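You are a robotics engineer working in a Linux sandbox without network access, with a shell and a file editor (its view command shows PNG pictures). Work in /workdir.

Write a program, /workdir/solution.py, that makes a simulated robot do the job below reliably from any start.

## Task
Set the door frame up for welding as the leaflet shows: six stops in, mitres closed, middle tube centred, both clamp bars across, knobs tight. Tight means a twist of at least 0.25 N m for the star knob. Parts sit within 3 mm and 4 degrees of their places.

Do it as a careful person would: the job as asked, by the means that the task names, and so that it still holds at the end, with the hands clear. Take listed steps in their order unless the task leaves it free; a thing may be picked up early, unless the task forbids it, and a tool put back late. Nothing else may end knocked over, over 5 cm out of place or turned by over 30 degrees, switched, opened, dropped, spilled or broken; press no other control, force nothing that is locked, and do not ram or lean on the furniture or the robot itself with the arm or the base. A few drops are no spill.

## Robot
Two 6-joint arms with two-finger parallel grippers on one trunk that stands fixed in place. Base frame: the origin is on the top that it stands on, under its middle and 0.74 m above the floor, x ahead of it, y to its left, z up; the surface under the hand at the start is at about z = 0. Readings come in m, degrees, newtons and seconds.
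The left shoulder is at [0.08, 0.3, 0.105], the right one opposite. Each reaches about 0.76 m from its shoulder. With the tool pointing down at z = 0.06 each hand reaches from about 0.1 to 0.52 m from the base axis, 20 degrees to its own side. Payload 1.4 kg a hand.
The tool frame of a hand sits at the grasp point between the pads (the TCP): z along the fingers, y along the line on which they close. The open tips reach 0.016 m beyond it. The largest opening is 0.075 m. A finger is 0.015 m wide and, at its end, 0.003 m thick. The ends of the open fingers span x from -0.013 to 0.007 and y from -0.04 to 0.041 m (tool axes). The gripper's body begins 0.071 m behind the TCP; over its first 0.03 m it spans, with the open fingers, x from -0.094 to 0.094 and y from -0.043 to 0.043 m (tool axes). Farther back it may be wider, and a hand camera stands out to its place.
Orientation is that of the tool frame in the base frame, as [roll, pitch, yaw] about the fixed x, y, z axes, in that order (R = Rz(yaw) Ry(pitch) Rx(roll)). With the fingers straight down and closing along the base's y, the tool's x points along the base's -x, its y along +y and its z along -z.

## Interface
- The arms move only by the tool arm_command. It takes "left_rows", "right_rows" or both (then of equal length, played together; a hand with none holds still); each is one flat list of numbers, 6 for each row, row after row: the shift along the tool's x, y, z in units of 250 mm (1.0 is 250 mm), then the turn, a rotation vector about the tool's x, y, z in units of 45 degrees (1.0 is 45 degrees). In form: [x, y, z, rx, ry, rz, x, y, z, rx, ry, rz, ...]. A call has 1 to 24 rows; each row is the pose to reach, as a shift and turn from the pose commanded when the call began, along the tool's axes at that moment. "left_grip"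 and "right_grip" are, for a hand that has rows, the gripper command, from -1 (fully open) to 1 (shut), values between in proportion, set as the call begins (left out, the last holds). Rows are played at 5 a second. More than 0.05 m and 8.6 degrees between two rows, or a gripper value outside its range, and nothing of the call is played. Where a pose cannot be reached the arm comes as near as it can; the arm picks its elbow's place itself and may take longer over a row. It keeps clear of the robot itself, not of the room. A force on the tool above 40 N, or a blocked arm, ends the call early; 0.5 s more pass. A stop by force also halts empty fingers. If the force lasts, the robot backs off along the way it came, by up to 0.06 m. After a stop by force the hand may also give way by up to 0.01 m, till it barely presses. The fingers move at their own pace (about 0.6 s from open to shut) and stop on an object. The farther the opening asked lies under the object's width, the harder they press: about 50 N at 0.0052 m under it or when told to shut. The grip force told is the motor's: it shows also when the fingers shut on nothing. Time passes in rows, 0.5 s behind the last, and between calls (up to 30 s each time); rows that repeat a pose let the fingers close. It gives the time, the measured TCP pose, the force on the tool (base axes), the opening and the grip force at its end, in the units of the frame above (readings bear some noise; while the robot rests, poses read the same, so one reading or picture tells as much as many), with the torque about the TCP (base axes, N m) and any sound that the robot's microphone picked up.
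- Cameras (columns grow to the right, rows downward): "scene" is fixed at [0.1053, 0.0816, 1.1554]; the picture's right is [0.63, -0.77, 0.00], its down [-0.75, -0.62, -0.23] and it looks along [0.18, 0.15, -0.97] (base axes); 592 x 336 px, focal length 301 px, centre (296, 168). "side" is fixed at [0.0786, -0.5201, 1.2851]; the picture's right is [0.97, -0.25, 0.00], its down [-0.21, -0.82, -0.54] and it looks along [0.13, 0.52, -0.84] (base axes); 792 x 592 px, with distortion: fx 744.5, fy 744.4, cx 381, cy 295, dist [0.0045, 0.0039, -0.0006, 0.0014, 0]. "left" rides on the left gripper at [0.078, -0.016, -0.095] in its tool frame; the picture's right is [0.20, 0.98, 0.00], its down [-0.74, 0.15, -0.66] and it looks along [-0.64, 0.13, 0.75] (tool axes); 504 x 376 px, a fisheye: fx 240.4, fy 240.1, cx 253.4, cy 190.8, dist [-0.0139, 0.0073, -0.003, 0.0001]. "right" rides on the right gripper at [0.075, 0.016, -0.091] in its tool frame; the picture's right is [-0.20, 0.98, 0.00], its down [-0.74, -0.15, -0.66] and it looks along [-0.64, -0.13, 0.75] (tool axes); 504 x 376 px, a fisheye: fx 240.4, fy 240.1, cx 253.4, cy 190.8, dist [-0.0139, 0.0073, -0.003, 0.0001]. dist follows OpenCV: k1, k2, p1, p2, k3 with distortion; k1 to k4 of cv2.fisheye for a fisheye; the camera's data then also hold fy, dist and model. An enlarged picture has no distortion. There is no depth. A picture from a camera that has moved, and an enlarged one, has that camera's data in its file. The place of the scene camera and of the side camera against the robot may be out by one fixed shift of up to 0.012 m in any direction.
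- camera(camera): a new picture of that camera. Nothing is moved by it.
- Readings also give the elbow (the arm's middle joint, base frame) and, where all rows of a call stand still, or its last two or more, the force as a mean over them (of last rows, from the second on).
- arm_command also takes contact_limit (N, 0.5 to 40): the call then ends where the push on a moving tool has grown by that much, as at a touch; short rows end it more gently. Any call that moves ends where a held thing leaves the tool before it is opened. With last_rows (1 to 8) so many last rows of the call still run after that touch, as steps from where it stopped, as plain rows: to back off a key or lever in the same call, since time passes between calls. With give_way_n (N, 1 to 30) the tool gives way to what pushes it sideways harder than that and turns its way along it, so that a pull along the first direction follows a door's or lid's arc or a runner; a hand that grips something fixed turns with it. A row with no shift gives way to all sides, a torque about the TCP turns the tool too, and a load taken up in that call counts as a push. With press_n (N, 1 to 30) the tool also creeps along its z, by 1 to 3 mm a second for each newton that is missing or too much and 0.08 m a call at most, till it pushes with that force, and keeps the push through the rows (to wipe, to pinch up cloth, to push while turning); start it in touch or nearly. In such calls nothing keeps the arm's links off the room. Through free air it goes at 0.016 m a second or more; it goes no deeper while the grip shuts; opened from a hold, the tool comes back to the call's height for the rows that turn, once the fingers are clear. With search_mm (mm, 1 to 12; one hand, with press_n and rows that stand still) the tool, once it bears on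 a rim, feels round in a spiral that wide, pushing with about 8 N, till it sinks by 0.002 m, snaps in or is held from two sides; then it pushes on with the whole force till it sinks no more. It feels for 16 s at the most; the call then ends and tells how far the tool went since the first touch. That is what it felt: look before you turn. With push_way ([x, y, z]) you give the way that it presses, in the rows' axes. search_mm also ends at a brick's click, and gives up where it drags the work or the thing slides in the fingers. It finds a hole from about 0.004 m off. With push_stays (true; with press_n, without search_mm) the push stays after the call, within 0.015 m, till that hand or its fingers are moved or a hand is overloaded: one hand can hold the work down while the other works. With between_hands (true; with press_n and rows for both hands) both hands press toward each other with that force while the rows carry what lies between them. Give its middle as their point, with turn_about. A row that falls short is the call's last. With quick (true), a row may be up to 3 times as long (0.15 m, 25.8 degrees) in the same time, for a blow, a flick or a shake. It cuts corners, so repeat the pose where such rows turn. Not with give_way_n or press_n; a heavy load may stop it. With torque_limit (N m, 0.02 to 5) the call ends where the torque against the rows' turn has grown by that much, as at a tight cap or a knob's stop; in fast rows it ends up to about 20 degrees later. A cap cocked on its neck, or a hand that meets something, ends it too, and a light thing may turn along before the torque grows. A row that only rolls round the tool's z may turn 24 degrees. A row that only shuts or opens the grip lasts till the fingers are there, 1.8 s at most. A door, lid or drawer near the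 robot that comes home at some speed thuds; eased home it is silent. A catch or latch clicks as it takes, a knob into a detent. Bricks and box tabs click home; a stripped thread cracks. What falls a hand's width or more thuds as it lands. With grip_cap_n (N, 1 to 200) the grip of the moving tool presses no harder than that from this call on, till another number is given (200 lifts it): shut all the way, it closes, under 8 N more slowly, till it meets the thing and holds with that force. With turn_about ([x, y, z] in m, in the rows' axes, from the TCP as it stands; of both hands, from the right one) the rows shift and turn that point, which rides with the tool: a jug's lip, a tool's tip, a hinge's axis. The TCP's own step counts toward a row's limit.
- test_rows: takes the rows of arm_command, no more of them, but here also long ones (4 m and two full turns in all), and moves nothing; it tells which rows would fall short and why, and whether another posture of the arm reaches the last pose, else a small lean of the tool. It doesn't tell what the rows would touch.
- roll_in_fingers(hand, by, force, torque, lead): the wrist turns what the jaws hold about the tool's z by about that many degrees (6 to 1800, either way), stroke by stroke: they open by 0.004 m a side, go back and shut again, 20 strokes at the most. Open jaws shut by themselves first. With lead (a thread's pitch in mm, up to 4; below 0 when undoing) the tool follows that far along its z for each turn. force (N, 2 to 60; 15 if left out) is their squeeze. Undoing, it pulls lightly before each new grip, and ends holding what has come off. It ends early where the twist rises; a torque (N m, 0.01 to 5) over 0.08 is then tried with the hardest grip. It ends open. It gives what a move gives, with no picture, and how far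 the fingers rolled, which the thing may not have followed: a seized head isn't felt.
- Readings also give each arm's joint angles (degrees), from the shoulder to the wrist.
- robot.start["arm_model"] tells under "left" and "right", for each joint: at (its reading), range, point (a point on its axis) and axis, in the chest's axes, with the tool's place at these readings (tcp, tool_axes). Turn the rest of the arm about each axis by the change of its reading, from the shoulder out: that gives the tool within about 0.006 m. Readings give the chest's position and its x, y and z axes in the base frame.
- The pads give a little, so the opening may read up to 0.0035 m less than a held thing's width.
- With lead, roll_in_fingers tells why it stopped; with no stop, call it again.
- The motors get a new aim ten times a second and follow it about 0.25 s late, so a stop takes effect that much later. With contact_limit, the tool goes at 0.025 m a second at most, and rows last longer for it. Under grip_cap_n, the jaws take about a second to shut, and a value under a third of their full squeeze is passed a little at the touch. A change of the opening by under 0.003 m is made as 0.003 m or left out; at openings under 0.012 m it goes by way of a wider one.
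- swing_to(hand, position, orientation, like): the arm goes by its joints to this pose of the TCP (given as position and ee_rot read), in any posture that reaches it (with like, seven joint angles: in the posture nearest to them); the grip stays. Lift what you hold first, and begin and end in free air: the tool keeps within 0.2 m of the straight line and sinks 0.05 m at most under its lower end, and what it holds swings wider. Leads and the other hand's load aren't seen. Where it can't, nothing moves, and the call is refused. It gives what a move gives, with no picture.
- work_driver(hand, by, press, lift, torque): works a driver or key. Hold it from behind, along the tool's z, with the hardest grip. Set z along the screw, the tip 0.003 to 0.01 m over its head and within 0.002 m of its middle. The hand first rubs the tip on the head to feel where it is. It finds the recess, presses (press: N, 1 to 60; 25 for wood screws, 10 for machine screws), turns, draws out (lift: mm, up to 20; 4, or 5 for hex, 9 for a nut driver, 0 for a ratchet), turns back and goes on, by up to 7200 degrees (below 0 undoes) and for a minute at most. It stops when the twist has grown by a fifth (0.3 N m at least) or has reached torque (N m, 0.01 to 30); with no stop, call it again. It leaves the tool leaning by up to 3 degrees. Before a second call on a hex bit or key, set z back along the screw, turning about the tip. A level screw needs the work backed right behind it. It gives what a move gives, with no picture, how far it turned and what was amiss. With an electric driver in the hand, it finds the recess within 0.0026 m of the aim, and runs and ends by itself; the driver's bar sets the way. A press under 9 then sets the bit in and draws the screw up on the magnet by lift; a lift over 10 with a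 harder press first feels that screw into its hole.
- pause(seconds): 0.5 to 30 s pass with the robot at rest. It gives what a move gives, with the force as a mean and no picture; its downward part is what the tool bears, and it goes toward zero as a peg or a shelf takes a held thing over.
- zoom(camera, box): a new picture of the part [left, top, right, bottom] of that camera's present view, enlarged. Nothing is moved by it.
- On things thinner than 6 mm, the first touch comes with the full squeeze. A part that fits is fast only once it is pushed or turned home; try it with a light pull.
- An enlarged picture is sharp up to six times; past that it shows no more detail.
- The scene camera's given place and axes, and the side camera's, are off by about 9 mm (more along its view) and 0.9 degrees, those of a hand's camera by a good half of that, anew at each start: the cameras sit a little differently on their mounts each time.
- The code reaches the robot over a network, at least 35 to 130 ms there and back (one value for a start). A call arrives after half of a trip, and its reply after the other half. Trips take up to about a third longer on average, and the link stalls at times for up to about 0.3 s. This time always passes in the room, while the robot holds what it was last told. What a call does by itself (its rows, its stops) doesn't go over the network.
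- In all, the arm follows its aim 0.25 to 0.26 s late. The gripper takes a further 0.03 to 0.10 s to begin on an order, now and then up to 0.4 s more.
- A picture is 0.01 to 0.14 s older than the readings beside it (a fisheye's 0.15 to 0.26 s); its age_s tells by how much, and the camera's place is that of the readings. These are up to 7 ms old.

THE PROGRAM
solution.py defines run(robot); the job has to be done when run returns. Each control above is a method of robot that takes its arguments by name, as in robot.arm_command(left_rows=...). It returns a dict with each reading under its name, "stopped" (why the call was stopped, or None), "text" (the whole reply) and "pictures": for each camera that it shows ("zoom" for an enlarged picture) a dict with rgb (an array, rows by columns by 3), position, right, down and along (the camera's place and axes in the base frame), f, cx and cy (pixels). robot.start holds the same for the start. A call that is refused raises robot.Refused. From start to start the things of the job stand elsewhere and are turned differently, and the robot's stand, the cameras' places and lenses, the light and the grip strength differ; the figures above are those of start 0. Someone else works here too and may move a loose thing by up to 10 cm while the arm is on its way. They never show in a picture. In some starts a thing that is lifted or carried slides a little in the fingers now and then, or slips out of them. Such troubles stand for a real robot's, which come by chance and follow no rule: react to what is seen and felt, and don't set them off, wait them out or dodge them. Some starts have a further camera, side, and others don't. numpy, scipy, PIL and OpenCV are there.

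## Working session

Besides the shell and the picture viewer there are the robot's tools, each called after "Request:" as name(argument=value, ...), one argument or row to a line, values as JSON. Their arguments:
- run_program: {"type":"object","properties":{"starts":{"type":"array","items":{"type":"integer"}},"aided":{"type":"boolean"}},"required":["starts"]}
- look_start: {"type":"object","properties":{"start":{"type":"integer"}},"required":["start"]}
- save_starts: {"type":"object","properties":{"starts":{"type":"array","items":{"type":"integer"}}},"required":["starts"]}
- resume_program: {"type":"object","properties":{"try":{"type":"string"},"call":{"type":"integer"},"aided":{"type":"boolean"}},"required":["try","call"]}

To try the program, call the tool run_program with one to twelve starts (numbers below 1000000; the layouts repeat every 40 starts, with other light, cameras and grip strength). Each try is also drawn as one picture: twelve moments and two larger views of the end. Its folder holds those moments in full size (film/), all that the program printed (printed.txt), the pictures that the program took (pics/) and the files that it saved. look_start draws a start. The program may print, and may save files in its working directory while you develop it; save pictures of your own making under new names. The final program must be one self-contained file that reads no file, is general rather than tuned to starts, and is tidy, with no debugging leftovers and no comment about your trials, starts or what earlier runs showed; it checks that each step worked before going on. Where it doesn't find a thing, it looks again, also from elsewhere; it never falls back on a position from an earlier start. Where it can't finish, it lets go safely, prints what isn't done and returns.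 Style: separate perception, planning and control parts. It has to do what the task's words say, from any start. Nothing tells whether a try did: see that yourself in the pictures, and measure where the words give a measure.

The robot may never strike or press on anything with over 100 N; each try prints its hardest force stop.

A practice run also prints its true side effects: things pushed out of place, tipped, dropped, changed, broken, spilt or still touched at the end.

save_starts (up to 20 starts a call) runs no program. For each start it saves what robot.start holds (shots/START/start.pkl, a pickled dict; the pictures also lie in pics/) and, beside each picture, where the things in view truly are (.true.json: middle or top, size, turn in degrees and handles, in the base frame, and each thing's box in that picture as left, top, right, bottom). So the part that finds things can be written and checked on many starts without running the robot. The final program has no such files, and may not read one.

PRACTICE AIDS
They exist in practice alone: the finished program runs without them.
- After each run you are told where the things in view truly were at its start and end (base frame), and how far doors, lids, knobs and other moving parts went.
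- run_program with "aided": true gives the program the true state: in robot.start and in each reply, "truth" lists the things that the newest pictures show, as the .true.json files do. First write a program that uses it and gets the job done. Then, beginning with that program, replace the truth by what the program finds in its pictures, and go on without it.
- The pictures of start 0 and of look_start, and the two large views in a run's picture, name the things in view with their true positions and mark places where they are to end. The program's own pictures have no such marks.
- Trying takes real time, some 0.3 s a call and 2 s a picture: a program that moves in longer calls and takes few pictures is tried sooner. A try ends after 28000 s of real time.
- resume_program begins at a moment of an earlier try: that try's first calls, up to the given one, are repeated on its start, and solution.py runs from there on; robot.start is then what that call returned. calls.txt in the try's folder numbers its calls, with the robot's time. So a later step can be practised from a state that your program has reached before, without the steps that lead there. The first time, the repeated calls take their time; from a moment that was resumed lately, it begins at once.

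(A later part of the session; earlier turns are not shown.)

View /workdir/tmp/m0.png

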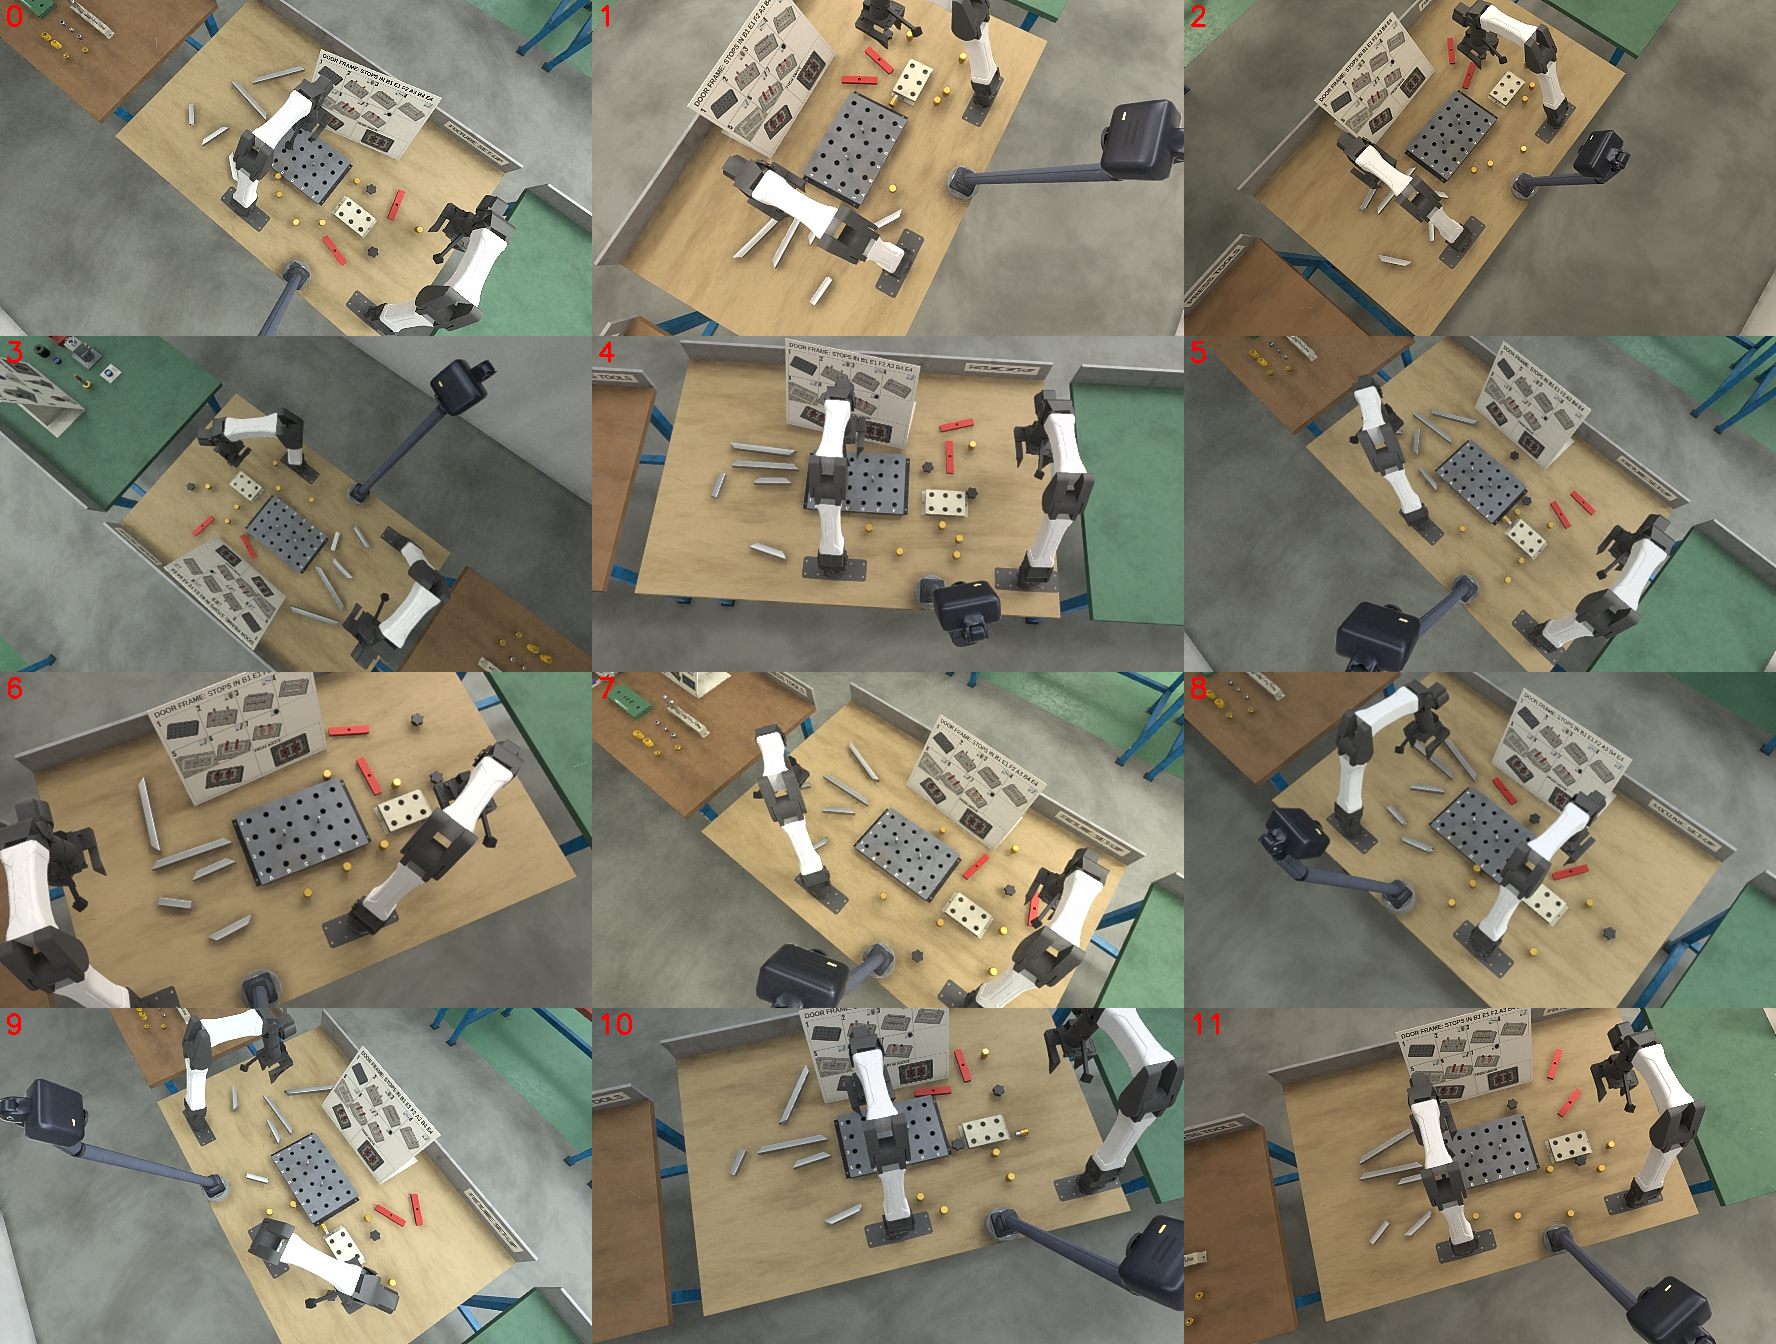

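```bash
cd /workdir; cat > tmp/tr.py <<'E'
import json,glob,sys
for s in range(40):
    seen={}
    for c in ['scene','side','left','right']:
        for t in json.load(open(f'shots/{s}/pics/000_{c}.true.json'))['things']:
            seen[(t['name'],tuple(t['centre']))]=t
    print('---',s,len(seen))
    for k,t in sorted(seen.items()):
        extra={a:b for a,b in t.items() if a not in('name','centre','size','yaw','tilt','foot_top_z','box')}
        print('  ',t['name'],t['centre'],t['size'],t['yaw'],t['tilt'],t['foot_top_z'],extra or '')
E
python3 tmp/tr.py > tmp/truth.txt; head -120 tmp/truth.txt; grep -v "^---" tmp/truth.txt | awk -F'[][]' '{print $1,$4,$6}' | sort | uniq -c
```

```text
--- 0 16
   clamp bar [0.151, -0.056, 0.006] [0.024, 0.12, 0.012] 165.0 0 [0.0, 0.012] 
   clamp bar [0.431, -0.137, 0.006] [0.024, 0.12, 0.012] 103.0 0 [0.0, 0.012] 
   door frame leaflet [0.623, 0.182, 0.133] [0.42, 0.193, 0.265] -76.0 0 [0.0, 0.265] 
   long frame tube [0.408, 0.572, 0.01] [0.224, 0.02, 0.02] -100.0 0 [0.0, 0.02] 
   long frame tube [0.567, 0.555, 0.01] [0.224, 0.02, 0.02] -35.0 0 [0.0, 0.02] 
   middle tube [0.211, 0.715, 0.01] [0.084, 0.02, 0.02] -134.0 0 [0.0, 0.02] 
   round stop [0.142, 0.117, 0.021] [0.024, 0.024, 0.041] 77.0 0 [0.0, 0.041] 
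   round stop [0.182, 0.229, 0.021] [0.024, 0.024, 0.041] 52.0 0 [0.0, 0.041] 
   round stop [0.201, 0.041, 0.021] [0.024, 0.024, 0.041] 44.0 0 [0.0, 0.041] 
   round stop [0.232, 0.277, 0.021] [0.024, 0.024, 0.041] 131.0 0 [0.0, 0.041] 
   round stop [0.402, -0.249, 0.021] [0.024, 0.024, 0.041] -46.0 0 [0.0, 0.041] 
   round stop [0.404, 0.034, 0.021] [0.024, 0.024, 0.041] -169.0 0 [0.0, 0.041] 
   short frame tube [0.153, 0.438, 0.01] [0.124, 0.02, 0.02] 52.0 0 [0.0, 0.02] 
   short frame tube [0.204, 0.584, 0.01] [0.124, 0.02, 0.02] -15.0 0 [0.0, 0.02] 
   star knob [0.234, -0.167, 0.015] [0.04, 0.036, 0.029] 164.0 0 [0.0, 0.029] 
   star knob [0.415, -0.028, 0.015] [0.04, 0.036, 0.029] 92.0 0 [0.0, 0.029] 
--- 1 16
   clamp bar [0.43, -0.257, 0.006] [0.024, 0.12, 0.012] -107.0 0 [0.0, 0.012] 
   clamp bar [0.454, -0.161, 0.006] [0.024, 0.12, 0.012] 116.0 0 [0.0, 0.012] 
   door frame leaflet [0.67, 0.0, 0.133] [0.42, 0.193, 0.265] -90.0 0 [0.0, 0.265] 
   long frame tube [0.392, 0.377, 0.01] [0.224, 0.02, 0.02] -88.0 0 [0.0, 0.02] 
   long frame tube [0.467, 0.415, 0.01] [0.224, 0.02, 0.02] 74.0 0 [0.0, 0.02] 
   middle tube [0.227, 0.479, 0.01] [0.084, 0.02, 0.02] -97.0 0 [0.0, 0.02] 
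   round stop [0.177, -0.251, 0.021] [0.024, 0.024, 0.041] 174.0 0 [0.0, 0.041] 
   round stop [0.182, 0.116, 0.021] [0.024, 0.024, 0.041] -107.0 0 [0.0, 0.041] 
   round stop [0.183, -0.385, 0.021] [0.024, 0.024, 0.041] 55.0 0 [0.0, 0.041] 
   round stop [0.19, -0.206, 0.021] [0.024, 0.024, 0.041] -176.0 0 [0.0, 0.041] 
   round stop [0.316, -0.148, 0.012] [0.024, 0.024, 0.041] 1.0 90 [-0.005, 0.029] 
   round stop [0.376, -0.376, 0.021] [0.024, 0.024, 0.041] 94.0 0 [0.0, 0.041] 
   short frame tube [0.156, 0.213, 0.01] [0.124, 0.02, 0.02] 56.0 0 [0.0, 0.02] 
   short frame tube [0.33, 0.32, 0.01] [0.124, 0.02, 0.02] -90.0 0 [0.0, 0.02] 
   star knob [0.446, -0.348, 0.015] [0.04, 0.036, 0.029] -135.0 0 [0.0, 0.029] 
   star knob [0.518, -0.343, 0.015] [0.04, 0.036, 0.029] -55.0 0 [0.0, 0.029] 
--- 2 16
   clamp bar [0.456, -0.247, 0.006] [0.024, 0.12, 0.012] 21.0 0 [0.0, 0.012] 
   clamp bar [0.586, -0.292, 0.006] [0.024, 0.12, 0.012] 44.0 0 [0.0, 0.012] 
   door frame leaflet [0.67, 0.034, 0.133] [0.42, 0.193, 0.265] -87.0 0 [0.0, 0.265] 
   long frame tube [0.379, 0.3, 0.01] [0.224, 0.02, 0.02] -89.0 0 [0.0, 0.02] 
   long frame tube [0.45, 0.332, 0.01] [0.224, 0.02, 0.02] 102.0 0 [0.0, 0.02] 
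   middle tube [0.178, 0.333, 0.01] [0.084, 0.02, 0.02] -48.0 0 [0.0, 0.02] 
   round stop [0.088, -0.116, 0.021] [0.024, 0.024, 0.041] -110.0 0 [0.0, 0.041] 
   round stop [0.154, 0.007, 0.021] [0.024, 0.024, 0.041] 120.0 0 [0.0, 0.041] 
   round stop [0.188, 0.065, 0.021] [0.024, 0.024, 0.041] -74.0 0 [0.0, 0.041] 
   round stop [0.206, -0.288, 0.021] [0.024, 0.024, 0.041] -35.0 0 [0.0, 0.041] 
   round stop [0.218, -0.355, 0.021] [0.024, 0.024, 0.041] 75.0 0 [0.0, 0.041] 
   round stop [0.293, -0.423, 0.021] [0.024, 0.024, 0.041] -80.0 0 [0.0, 0.041] 
   short frame tube [0.211, 0.502, 0.01] [0.124, 0.02, 0.02] 26.0 0 [0.0, 0.02] 
   short frame tube [0.258, 0.228, 0.01] [0.124, 0.02, 0.02] -150.0 0 [0.0, 0.02] 
   star knob [0.464, -0.347, 0.015] [0.04, 0.036, 0.029] 171.0 0 [0.0, 0.029] 
   star knob [0.489, -0.456, 0.015] [0.04, 0.036, 0.029] -61.0 0 [0.0, 0.029] 
--- 3 15
   clamp bar [0.504, -0.253, 0.006] [0.024, 0.12, 0.012] 157.0 0 [0.0, 0.012] 
   clamp bar [0.564, -0.478, 0.006] [0.024, 0.12, 0.012] 81.0 0 [0.0, 0.012] 
   long frame tube [0.418, 0.15, 0.01] [0.224, 0.02, 0.02] 70.0 0 [0.0, 0.02] 
   long frame tube [0.557, 0.166, 0.01] [0.224, 0.02, 0.02] -69.0 0 [0.0, 0.02] 
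   middle tube [0.24, 0.047, 0.01] [0.084, 0.02, 0.02] -160.0 0 [0.0, 0.02] 
   round stop [0.124, -0.399, 0.021] [0.024, 0.024, 0.041] 157.0 0 [0.0, 0.041] 
   round stop [0.159, -0.155, 0.021] [0.024, 0.024, 0.041] -177.0 0 [0.0, 0.041] 
   round stop [0.21, -0.309, 0.021] [0.024, 0.024, 0.041] 3.0 0 [0.0, 0.041] 
   round stop [0.397, -0.406, 0.021] [0.024, 0.024, 0.041] 174.0 0 [0.0, 0.041] 
   round stop [0.407, -0.573, 0.021] [0.024, 0.024, 0.041] -84.0 0 [0.0, 0.041] 
   round stop [0.474, -0.397, 0.021] [0.024, 0.024, 0.041] -45.0 0 [0.0, 0.041] 
   short frame tube [0.151, 0.132, 0.01] [0.124, 0.02, 0.02] -110.0 0 [0.0, 0.02] 
   short frame tube [0.321, 0.145, 0.01] [0.124, 0.02, 0.02] -98.0 0 [0.0, 0.02] 
   star knob [0.247, -0.57, 0.015] [0.04, 0.036, 0.029] 25.0 0 [0.0, 0.029] 
   star knob [0.458, -0.642, 0.015] [0.04, 0.036, 0.029] 56.0 0 [0.0, 0.029] 
--- 4 16
   clamp bar [0.464, -0.054, 0.006] [0.024, 0.12, 0.012] -88.0 0 [0.0, 0.012] 
   clamp bar [0.588, -0.078, 0.006] [0.024, 0.12, 0.012] 17.0 0 [0.0, 0.012] 
   door frame leaflet [0.615, 0.29, 0.133] [0.42, 0.193, 0.265] -100.0 0 [0.0, 0.265] 
   long frame tube [0.39, 0.56, 0.01] [0.224, 0.02, 0.02] -90.0 0 [0.0, 0.02] 
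   long frame tube [0.448, 0.577, 0.01] [0.224, 0.02, 0.02] 86.0 0 [0.0, 0.02] 
   middle tube [0.311, 0.703, 0.01] [0.084, 0.02, 0.02] 170.0 0 [0.0, 0.02] 
   round stop [0.12, -0.076, 0.021] [0.024, 0.024, 0.041] -158.0 0 [0.0, 0.041] 
   round stop [0.12, 0.101, 0.021] [0.024, 0.024, 0.041] -88.0 0 [0.0, 0.041] 
   round stop [0.172, -0.084, 0.021] [0.024, 0.024, 0.041] 127.0 0 [0.0, 0.041] 
   round stop [0.191, 0.201, 0.021] [0.024, 0.024, 0.041] 158.0 0 [0.0, 0.041] 
   round stop [0.213, -0.029, 0.021] [0.024, 0.024, 0.041] 98.0 0 [0.0, 0.041] 
   round stop [0.502, -0.127, 0.021] [0.024, 0.024, 0.041] -100.0 0 [0.0, 0.041] 
   short frame tube [0.103, 0.508, 0.01] [0.124, 0.02, 0.02] -105.0 0 [0.0, 0.02] 
   short frame tube [0.336, 0.529, 0.01] [0.124, 0.02, 0.02] -87.0 0 [0.0, 0.02] 
   star knob [0.332, -0.126, 0.015] [0.04, 0.036, 0.029] -35.0 0 [0.0, 0.029] 
   star knob [0.415, 0.02, 0.015] [0.04, 0.036, 0.029] -38.0 0 [0.0, 0.029] 
--- 5 15
   clamp bar [0.462, -0.079, 0.006] [0.024, 0.12, 0.012] 161.0 0 [0.0, 0.012] 
   clamp bar [0.564, -0.113, 0.006] [0.024, 0.12, 0.012] -5.0 0 [0.0, 0.012] 
   long frame tube [0.387, 0.569, 0.01] [0.224, 0.02, 0.02] -86.0 0 [0.0, 0.02] 
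   long frame tube [0.482, 0.541, 0.01] [0.224, 0.02, 0.02] 117.0 0 [0.0, 0.02] 
   middle tube [0.253, 0.684, 0.01] [0.084, 0.02, 0.02] -54.0 0 [0.0, 0.02] 
   round stop [0.129, -0.091, 0.021] [0.024, 0.024, 0.041] -177.0 0 [0.0, 0.041] 
   round stop [0.151, 0.159, 0.021] [0.024, 0.024, 0.041] -141.0 0 [0.0, 0.041] 
   round stop [0.214, -0.082, 0.021] [0.024, 0.024, 0.041] 117.0 0 [0.0, 0.041] 
   round stop [0.297, 0.059, 0.012] [0.024, 0.024, 0.041] 178.0 90 [-0.005, 0.028] 
   round stop [0.345, 0.053, 0.021] [0.024, 0.024, 0.041] 27.0 0 [0.0, 0.041] 
   round stop [0.394, -0.075, 0.021] [0.024, 0.024, 0.041] 41.0 0 [0.0, 0.041] 
   short frame tube [0.208, 0.408, 0.01] [0.124, 0.02, 0.02] -98.0 0 [0.0, 0.02] 
   short frame tube [0.288, 0.567, 0.01] [0.124, 0.02, 0.02] 42.0 0 [0.0, 0.02] 
   star knob [0.408, 0.054, 0.015] [0.04, 0.036, 0.029] -61.0 0 [0.0, 0.029] 
   star knob [0.524, 0.221, 0.015] [0.04, 0.036, 0.029] -82.0 0 [0.0, 0.029] 
--- 6 15
   clamp bar [0.43, -0.494, 0.006] [0.024, 0.12, 0.012] -88.0 0 [0.0, 0.012] 
   clamp bar [0.587, -0.5, 0.006] [0.024, 0.12, 0.012] 162.0 0 [0.0, 0.012] 
   long frame tube [0.399, 0.05, 0.01] [0.224, 0.02, 0.02] -92.0 0 [0.0, 0.02] 
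   long frame tube [0.549, 0.126, 0.01] [0.224, 0.02, 0.02] -5.0 0 [0.0, 0.02] 
   middle tube [0.286, 0.132, 0.01] [0.084, 0.02, 0.02] 61.0 0 [0.0, 0.02] 
   round stop [0.157, -0.466, 0.021] [0.024, 0.024, 0.041] -7.0 0 [0.0, 0.041] 
   round stop [0.179, -0.198, 0.021] [0.024, 0.024, 0.041] -134.0 0 [0.0, 0.041] 
   round stop [0.205, -0.321, 0.021] [0.024, 0.024, 0.041] -50.0 0 [0.0, 0.041] 
   round stop [0.223, -0.438, 0.021] [0.024, 0.024, 0.041] 83.0 0 [0.0, 0.041] 
   round stop [0.373, -0.548, 0.021] [0.024, 0.024, 0.041] -31.0 0 [0.0, 0.041] 
   round stop [0.47, -0.377, 0.021] [0.024, 0.024, 0.041] 72.0 0 [0.0, 0.041] 
   short frame tube [0.169, 0.019, 0.01] [0.124, 0.02, 0.02] 96.0 0 [0.0, 0.02] 
   short frame tube [0.338, 0.01, 0.01] [0.124, 0.02, 0.02] -87.0 0 [0.0, 0.02] 
   star knob [0.349, -0.666, 0.015] [0.04, 0.036, 0.029] -21.0 0 [0.0, 0.029] 
   star knob [0.538, -0.698, 0.015] [0.04, 0.036, 0.029] 89.0 0 [0.0, 0.029] 
--- 7 15
   clamp bar [0.448, -0.305, 0.006] [0.024, 0.12, 0.012] -69.0 0 [0.0, 0.012] 
   clamp bar [0.458, -0.073, 0.006] [0.024, 0.12, 0.012] 81.0 0 [0.0, 0.012] 
   long frame tube [0.417, 0.494, 0.01] [0.224, 0.02, 0.02] -88.0 0 [0.0, 0.02] 
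     80    clamp bar  0.024, 0.12, 0.012 0.0, 0.012
     29    door frame leaflet  0.42, 0.193, 0.265 0.0, 0.265
     80    long frame tube  0.224, 0.02, 0.02 0.0, 0.02
     40    middle tube  0.084, 0.02, 0.02 0.0, 0.02
      2    round stop  0.024, 0.024, 0.041 -0.002, 0.026
      7    round stop  0.024, 0.024, 0.041 -0.005, 0.028
      2    round stop  0.024, 0.024, 0.041 -0.005, 0.029
    228    round stop  0.024, 0.024, 0.041 0.0, 0.041
     80    short frame tube  0.124, 0.02, 0.02 0.0, 0.02
     80    star knob  0.04, 0.036, 0.029 0.0, 0.029
```

```bash
cd /workdir; cat > solution.py <<'E'
import numpy as np, pickle
def run(robot):
    print([m for m in dir(robot) if not m.startswith('__')])
    print(robot.start.keys())
    print(robot.start.get('truth'))
    for cam in ['side','scene']:
        p=robot.start['pictures'][cam]
        def proj(X):
            d=np.array(X)-p['position']
            return p['cx']+p['f']*d@p['right']/(d@p['along']),p['cy']+p['f']*d@p['down']/(d@p['along'])
        for t in robot.start['truth']['things'] if isinstance(robot.start['truth'],dict) else robot.start['truth']:
            if 'leaflet' in t['name']:
                u,v=proj(t['centre'])
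                s=p['f']*0.2
                for du,dv,k in [(0,0,1),(-.4,-.4,.5),(.4,-.4,.5),(-.4,.4,.5),(.4,.4,.5)]:
                    box=[max(0,u+du*s-s*k),max(0,v+dv*s-s*k),u+du*s+s*k,v+dv*s+s*k]
                    try:
                        r=robot.zoom(camera=cam,box=[int(b) for b in box])
                        z=r['pictures']['zoom']
                        print(box,r['text'],{a:(b if a!='rgb' else b.shape) for a,b in z.items()})
                    except Exception as e: print(e)
                break
E
```

```text
(no output)
```

Request:
run_program(
  starts=[7],
  aided=true,
)

```text
start 7: the program ran to its end; ended at 0 s after 0 calls; force stops 0; side effects: none; picture: runs/003_start7/film.png
truly, at the start (base frame, m): round stop middle [0.21, -0.083, 0.021], turned -18.0 degrees; round stop middle [0.188, -0.292, 0.021], turned -99.0 degrees; round stop middle [0.492, 0.097, 0.021], turned -87.0 degrees; round stop middle [0.167, 0.114, 0.021], turned 26.0 degrees; round stop middle [0.588, -0.147, 0.021], turned -105.0 degrees; round stop middle [0.313, -0.256, 0.021], turned 99.0 degrees; long frame tube middle [0.556, 0.528, 0.01], turned 70.0 degrees; long frame tube middle [0.417, 0.494, 0.01], turned -88.0 degrees; short frame tube middle [0.327, 0.453, 0.01], turned -57.0 degrees; short frame tube middle [0.156, 0.423, 0.01], turned 162.0 degrees; middle tube middle [0.312, 0.647, 0.01], turned 142.0 degrees; clamp bar middle [0.458, -0.073, 0.006], turned 81.0 degrees; clamp bar middle [0.448, -0.305, 0.006], turned -69.0 degrees; star knob middle [0.084, -0.086, 0.015], turned -86.0 degrees; star knob middle [0.448, -0.208, 0.015], turned 110.0 degrees
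truly, at the end (base frame, m): round stop middle [0.21, -0.083, 0.021], turned -18.0 degrees; round stop middle [0.188, -0.292, 0.021], turned -99.0 degrees; round stop middle [0.492, 0.097, 0.021], turned -87.0 degrees; round stop middle [0.167, 0.114, 0.021], turned 26.0 degrees; round stop middle [0.588, -0.147, 0.021], turned -105.0 degrees; round stop middle [0.313, -0.256, 0.021], turned 99.0 degrees; long frame tube middle [0.556, 0.528, 0.01], turned 70.0 degrees; long frame tube middle [0.417, 0.494, 0.01], turned -88.0 degrees; short frame tube middle [0.327, 0.453, 0.01], turned -57.0 degrees; short frame tube middle [0.156, 0.423, 0.01], turned 162.0 degrees; middle tube middle [0.312, 0.647, 0.01], turned 142.0 degrees; clamp bar middle [0.458, -0.073, 0.006], turned 81.0 degrees; clamp bar middle [0.448, -0.305, 0.006], turned -69.0 degrees; star knob middle [0.084, -0.086, 0.015], turned -86.0 degrees; star knob middle [0.448, -0.208, 0.015], turned 110.0 degrees
]
dict_keys(['stopped', 'text', 'time', 'left_position', 'left_ee_rot', 'left_force', 'left_ft_torque', 'left_width', 'left_gripper_force', 'left_joint angles', 'left_elbow', 'right_position', 'right_ee_rot', 'right_force', 'right_ft_torque', 'right_width', 'right_gripper_force', 'right_joint angles', 'right_elbow', 'chest position', 'chest axes', 'truth', 'pictures', 'arm_model'])
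[{'name': 'round stop', 'centre': [0.21, -0.083, 0.021], 'size': [0.024, 0.024, 0.041], 'yaw': -18.0, 'tilt': 0, 'foot_top_z': [0.0, 0.041]}, {'name': 'round stop', 'centre': [0.188, -0.292, 0.021], 'size': [0.024, 0.024, 0.041], 'yaw': -99.0, 'tilt': 0, 'foot_top_z': [0.0, 0.041]}, {'name': 'round stop', 'centre': [0.492, 0.097, 0.021], 'size': [0.024, 0.024, 0.041], 'yaw': -87.0, 'tilt': 0, 'foot_top_z': [0.0, 0.041]}, {'name': 'round stop', 'centre': [0.167, 0.114, 0.021], 'size': [0.024, 0.024, 0.041], 'yaw': 26.0, 'tilt': 0, 'foot_top_z': [0.0, 0.041]}, {'name': 'round stop', 'centre': [0.588, -0.147, 0.021], 'size': [0.024, 0.024, 0.041], 'yaw': -105.0, 'tilt': 0, 'foot_top_z': [0.0, 0.041]}, {'name': 'round stop', 'centre': [0.313, -0.256, 0.021], 'size': [0.024, 0.024, 0.041], 'yaw': 99.0, 'tilt': 0, 'foot_top_z': [0.0, 0.041]}, {'name': 'long frame tube', 'centre': [0.556, 0.528, 0.01], 'size': [0.224, 0.02, 0.02], 'yaw': 70.0, 'tilt': 0, 'foot_top_z': [0.0, 0.02]}, {'name': 'long frame tube', 'centre': [0.417, 0.494, 0.01], 'size': [0.224, 0.02, 0.02], 'yaw': -88.0, 'tilt': 0, 'foot_top_z': [0.0, 0.02]}, {'name': 'short frame tube', 'centre': [0.327, 0.453, 0.01], 'size': [0.124, 0.02, 0.02], 'yaw': -57.0, 'tilt': 0, 'foot_top_z': [0.0, 0.02]}, {'name': 'short frame tube', 'centre': [0.156, 0.423, 0.01], 'size': [0.124, 0.02, 0.02], 'yaw': 162.0, 'tilt': 0, 'foot_top_z': [0.0, 0.02]}, {'name': 'middle tube', 'centre': [0.312, 0.647, 0.01], 'size': [0.084, 0.02, 0.02], 'yaw': 142.0, 'tilt': 0, 'foot_top_z': [0.0, 0.02]}, {'name': 'clamp bar', 'centre': [0.458, -0.073, 0.006], 'size': [0.024, 0.12, 0.012], 'yaw': 81.0, 'tilt': 0, 'foot_top_z': [0.0, 0.012]}, {'name': 'clamp bar', 'centre': [0.448, -0.305, 0.006], 'size': [0.024, 0.12, 0.012], 'yaw': -69.0, 'tilt':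 0, 'foot_top_z': [0.0, 0.012]}, {'name': 'star knob', 'centre': [0.084, -0.086, 0.015], 'size': [0.04, 0.036, 0.029], 'yaw': -86.0, 'tilt': 0, 'foot_top_z': [0.0, 0.029]}, {'name': 'star knob', 'centre': [0.448, -0.208, 0.015], 'size': [0.04, 0.036, 0.029], 'yaw': 110.0, 'tilt': 0, 'foot_top_z': [0.0, 0.029]}]
```

```bash
cd /workdir; cat > solution.py <<'E'
import numpy as np, pickle
def run(robot):
    print([m for m in dir(robot) if not m.startswith('__')])
    for cam in ['side','scene']:
        p=robot.start['pictures'][cam]
        def proj(X):
            d=np.array(X)-p['position']
            return p['cx']+p['f']*d@p['right']/(d@p['along']),p['cy']+p['f']*d@p['down']/(d@p['along'])
        for c,s in [([0.63,0.2,0.13],.2),([.37,.22,.03],.16)]:
                u,v=proj(c)
                s=p['f']*s
                for du,dv,k in [(0,0,1),(-.4,-.4,.5),(.4,-.4,.5),(-.4,.4,.5),(.4,.4,.5)]:
                    box=[max(0,u+du*s-s*k),max(0,v+dv*s-s*k),u+du*s+s*k,v+dv*s+s*k]
                    try:
                        r=robot.zoom(camera=cam,box=[int(b) for b in box])
                        z=r['pictures']['zoom']
                        print(box,r['text'],{a:(b if a!='rgb' else b.shape) for a,b in z.items()})
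                    except Exception as e: print(e)
E
```

```text
(no output)
```

Request:
run_program(
  starts=[7],
  aided=true,
)

```text
start 7: the program ran to its end; ended at 1 s after 20 calls; force stops 0; side effects: none; picture: runs/004_start7/film.png
truly, at the start (base frame, m): round stop middle [0.21, -0.083, 0.021], turned -18.0 degrees; round stop middle [0.188, -0.292, 0.021], turned -99.0 degrees; round stop middle [0.492, 0.097, 0.021], turned -87.0 degrees; round stop middle [0.167, 0.114, 0.021], turned 26.0 degrees; round stop middle [0.588, -0.147, 0.021], turned -105.0 degrees; round stop middle [0.313, -0.256, 0.021], turned 99.0 degrees; long frame tube middle [0.556, 0.528, 0.01], turned 70.0 degrees; long frame tube middle [0.417, 0.494, 0.01], turned -88.0 degrees; short frame tube middle [0.327, 0.453, 0.01], turned -57.0 degrees; short frame tube middle [0.156, 0.423, 0.01], turned 162.0 degrees; middle tube middle [0.312, 0.647, 0.01], turned 142.0 degrees; clamp bar middle [0.458, -0.073, 0.006], turned 81.0 degrees; clamp bar middle [0.448, -0.305, 0.006], turned -69.0 degrees; star knob middle [0.084, -0.086, 0.015], turned -86.0 degrees; star knob middle [0.448, -0.208, 0.015], turned 110.0 degrees
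truly, at the end (base frame, m): round stop middle [0.21, -0.083, 0.021], turned -18.0 degrees; round stop middle [0.188, -0.292, 0.021], turned -99.0 degrees; round stop middle [0.492, 0.097, 0.021], turned -87.0 degrees; round stop middle [0.167, 0.114, 0.021], turned 26.0 degrees; round stop middle [0.588, -0.147, 0.021], turned -105.0 degrees; round stop middle [0.313, -0.256, 0.021], turned 99.0 degrees; long frame tube middle [0.556, 0.528, 0.01], turned 70.0 degrees; long frame tube middle [0.417, 0.494, 0.01], turned -88.0 degrees; short frame tube middle [0.327, 0.453, 0.01], turned -57.0 degrees; short frame tube middle [0.156, 0.423, 0.01], turned 162.0 degrees; middle tube middle [0.312, 0.647, 0.01], turned 142.0 degrees; clamp bar middle [0.458, -0.073, 0.006], turned 81.0 degrees; clamp bar middle [0.448, -0.305, 0.006], turned -69.0 degrees; star knob middle [0.084, -0.086, 0.015], turned -86.0 degrees; star knob middle [0.448, -0.208, 0.015], turned 110.0 degrees
.float64(161.44744652113314)] 4.94 times; it has an f, cx and cy of its own {'position': array([-0.073 , -0.0759,  1.1318]), 'right': array([ 0.6118, -0.791 ,  0.    ]), 'down': array([-0.7192, -0.5562, -0.4165]), 'along': array([ 0.3294,  0.2548, -0.9092]), 'f': 1669.5, 'cx': -126.5, 'cy': 370.6, 'age_s': 0.057, 'rgb': (336, 592, 3)}
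[np.float64(252.1498633518203), np.float64(107.22663512385918), np.float64(360.2778633518203), np.float64(215.35463512385917)] 3.11 times; it has an f, cx and cy of its own {'position': array([-0.073 , -0.0759,  1.1318]), 'right': array([ 0.6118, -0.791 ,  0.    ]), 'down': array([-0.7192, -0.5562, -0.4165]), 'along': array([ 0.3294,  0.2548, -0.9092]), 'f': 1051.1, 'cx': 264.9, 'cy': 189.8, 'age_s': 0.06, 'rgb': (336, 592, 3)}
[np.float64(257.5562633518203), np.float64(112.63303512385919), np.float64(311.62026335182026), np.float64(166.6970351238592)] 6.22 times; it has an f, cx and cy of its own {'position': array([-0.073 , -0.0759,  1.1318]), 'right': array([ 0.6118, -0.791 ,  0.    ]), 'down': array([-0.7192, -0.5562, -0.4165]), 'along': array([ 0.3294,  0.2548, -0.9092]), 'f': 2102.3, 'cx': 370.7, 'cy': 348.4, 'age_s': 0.064, 'rgb': (336, 592, 3)}
[np.float64(300.80746335182033), np.float64(112.63303512385919), np.float64(354.8714633518203), np.float64(166.6970351238592)] 6.22 times; it has an f, cx and cy of its own {'position': array([-0.073 , -0.0759,  1.1318]), 'right': array([ 0.6118, -0.791 ,  0.    ]), 'down': array([-0.7192, -0.5562, -0.4165]), 'along': array([ 0.3294,  0.2548, -0.9092]), 'f': 2102.3, 'cx': 103.1, 'cy': 348.4, 'age_s': 0.057, 'rgb': (336, 592, 3)}
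[np.float64(257.5562633518203), np.float64(155.88423512385916), np.float64(311.62026335182026), np.float64(209.94823512385918)] 6.22 times; it has an f, cx and cy of its own {'position': array([-0.073 , -0.0759,  1.1318]), 'right': array([ 0.6118, -0.791 ,  0.    ]), 'down': array([-0.7192, -0.5562, -0.4165]), 'along': array([ 0.3294,  0.2548, -0.9092]), 'f': 2102.3, 'cx': 370.7, 'cy': 80.9, 'age_s': 0.06, 'rgb': (336, 592, 3)}
[np.float64(300.80746335182033), np.float64(155.88423512385916), np.float64(354.8714633518203), np.float64(209.94823512385918)] 6.22 times; it has an f, cx and cy of its own {'position': array([-0.073 , -0.0759,  1.1318]), 'right': array([ 0.6118, -0.791 ,  0.    ]), 'down': array([-0.7192, -0.5562, -0.4165]), 'along': array([ 0.3294,  0.2548, -0.9092]), 'f': 2102.3, 'cx': 103.1, 'cy': 80.9, 'age_s': 0.064, 'rgb': (336, 592, 3)}
```

Request:
look_start(
  start=9,
)

```text
time: 0.0
left_position: [0.3986, 0.2921, 0.1168]
left_ee_rot: [-178.8, 0.1, -179.7]
left_force: [-0.5, 0.4, 0.0]
left_ft_torque: [0.01, -0.05, 0.01]
left_width: 0.0751
left_gripper_force: 0.0
left_joint angles: [0.6, 24.6, 0.0, 76.3, 78.9, 88.8, 0.9]
left_elbow: [0.1902, 0.299, 0.3449]
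right_position: [0.1844, -0.5259, 0.1223]
right_ee_rot: [178.9, -0.9, 179.0]
right_force: [0.4, -0.2, 0.8]
right_ft_torque: [-0.01, -0.01, 0.01]
right_width: 0.0751
right_gripper_force: 0.0
right_joint angles: [-53.4, 3.5, 0.0, 101.8, 76.1, 90.1, -52.3]
right_elbow: [0.0818, -0.329, 0.3691]
chest position: [-0.0001, -0.0001, 0.1049]
chest axes: [[1.0, 0.0, 0.0], [0.0, 1.0, 0.0], [0.0, 0.0, 1.0]]
pictures: runs/005_start9/pics/000_scene.png, runs/005_start9/pics/000_right.png, runs/005_start9/pics/000_left.png, runs/005_start9/pics/000_side.png
```

```bash
cd /workdir; ls runs/004_start7 runs/004_start7/pics; head -c 1500 runs/004_start7/printed.txt; cat runs/004_start7/calls.txt | head -5
```

```text
runs/004_start7:
calls.txt
film
film.png
pics
printed.txt
solution.py

runs/004_start7/pics:
000_left.json
000_left.png
000_right.json
000_right.png
000_scene.json
000_scene.png
000_side.json
000_side.png
001_zoom.json
001_zoom.png
002_zoom.json
002_zoom.png
003_zoom.json
003_zoom.png
004_zoom.json
004_zoom.png
005_zoom.json
005_zoom.png
006_zoom.json
006_zoom.png
007_zoom.json
007_zoom.png
008_zoom.json
008_zoom.png
009_zoom.json
009_zoom.png
010_zoom.json
010_zoom.png
011_zoom.json
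011_zoom.png
012_zoom.json
012_zoom.png
013_zoom.json
013_zoom.png
014_zoom.json
014_zoom.png
015_zoom.json
015_zoom.png
016_zoom.json
016_zoom.png
017_zoom.json
017_zoom.png
018_zoom.json
018_zoom.png
019_zoom.json
019_zoom.png
020_zoom.json
020_zoom.png
['Refused', '_answer', '_n', 'start']
[np.float64(298.28388064510733), np.float64(96.61159900433364), np.float64(621.8838806451074), np.float64(420.21159900433366)] 1.81 times; it has an f, cx and cy of its own {'position': array([-0.8559, -1.1239,  0.6753]), 'right': array([ 0.7371, -0.6758,  0.    ]), 'down': array([-0.2087, -0.2276, -0.9511]), 'along': array([ 0.6428,  0.7011, -0.3088]), 'f': 1467.4, 'cx': 253.9, 'cy': 360.6, 'age_s': 0.083, 'rgb': (588, 792, 3)}
[np.float64(314.46388064510734), np.float64(112.79159900433362), np.float64(476.2638806451073), np.float64(274.5915990043336)] 3.63 times; it has an f, cx and cy of its own {'position': array([-0.8559, -1.1239,  0.6753]), 'right': array([ 0.7371, -0.6758,  0.    ]), 'down': array([-0.2087, -0.2276, -0.9511]), 'along': array([ 0.6428,  0.7011, -0.3088]), 'f': 2935.6, 'cx': 345.3, 'cy': 663.6, 'age_s': 0.04, 'rgb': (588, 792, 3)}
[np.float64(443.9038806451074), np.float64(112.79159900433362), np.float64(605.7038806451073), np.float64(274.5915990043336)] 3.63 times; it has an f, cx and cy of its own {'position': array([-0.8559, -1.1239,  0.6753]), 'right': array([ 0.7371, -0.6758,  0.    ]), 'down': array([-0.2087, -0.2276, -0.9511]), 'along': array([ 0.6428,  0.7011, -0.3088]), 'f': 2937.1, 'cx': -122.5, 'cy': 663.7, 'age_s': 0.053, 'rgb': (588, 792, 3)}
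[np.float64(314.46388064510734), np.float64(242.23159900433367), np.float64(476.2638806451073), np.float64(404.03159900433366)] 3.62 times; it has an f, cx and cy o1 0.1 s zoom
2 0.2 s zoom
3 0.2 s zoom
4 0.3 s zoom
5 0.4 s zoom
```

View /workdir/runs/004_start7/film.png

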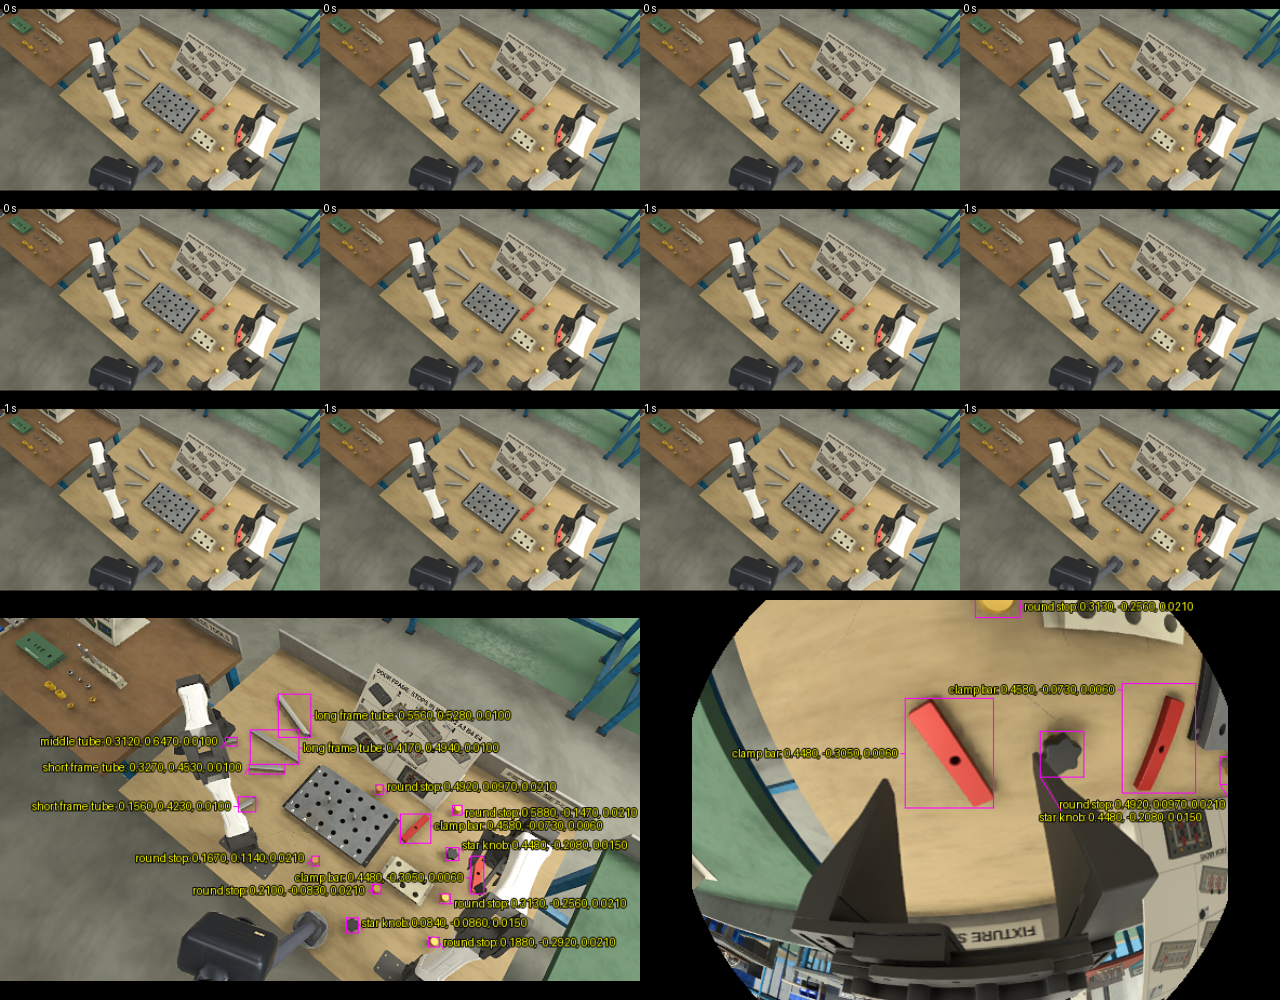

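```bash
cd /workdir; cat > tmp/grid.py <<'E'
import cv2,sys,numpy as np
def grid(files,cols,out,scale=1):
    ims=[cv2.imread(f) if isinstance(f,str) else f for f in files]
    h=max(i.shape[0] for i in ims);w=max(i.shape[1] for i in ims)
    o=[]
    for f,i in zip(files,ims):
        c=np.zeros((h,w,3),np.uint8);c[:i.shape[0],:i.shape[1]]=i
        if isinstance(f,str): cv2.putText(c,f.split('/')[-1][:-4],(3,14),0,0.5,(0,0,255),1)
        o.append(c)
    while len(o)%cols:o.append(o[0]*0)
    M=np.vstack([np.hstack(o[i:i+cols]) for i in range(0,len(o),cols)])
    if scale!=1: M=cv2.resize(M,None,fx=scale,fy=scale,interpolation=cv2.INTER_AREA if scale<1 else cv2.INTER_CUBIC)
    cv2.imwrite(out,M)
if __name__=='__main__':
    grid(sys.argv[4:],int(sys.argv[2]),sys.argv[1],float(sys.argv[3]))
E
P=runs/004_start7/pics; python3 tmp/grid.py tmp/a.png 2 1 $P/00{2,3,4,5}_zoom.png; python3 tmp/grid.py tmp/b.png 2 1.3 $P/01{2,3,4,5,6,7}_zoom.png
```

```text
(no output)
```

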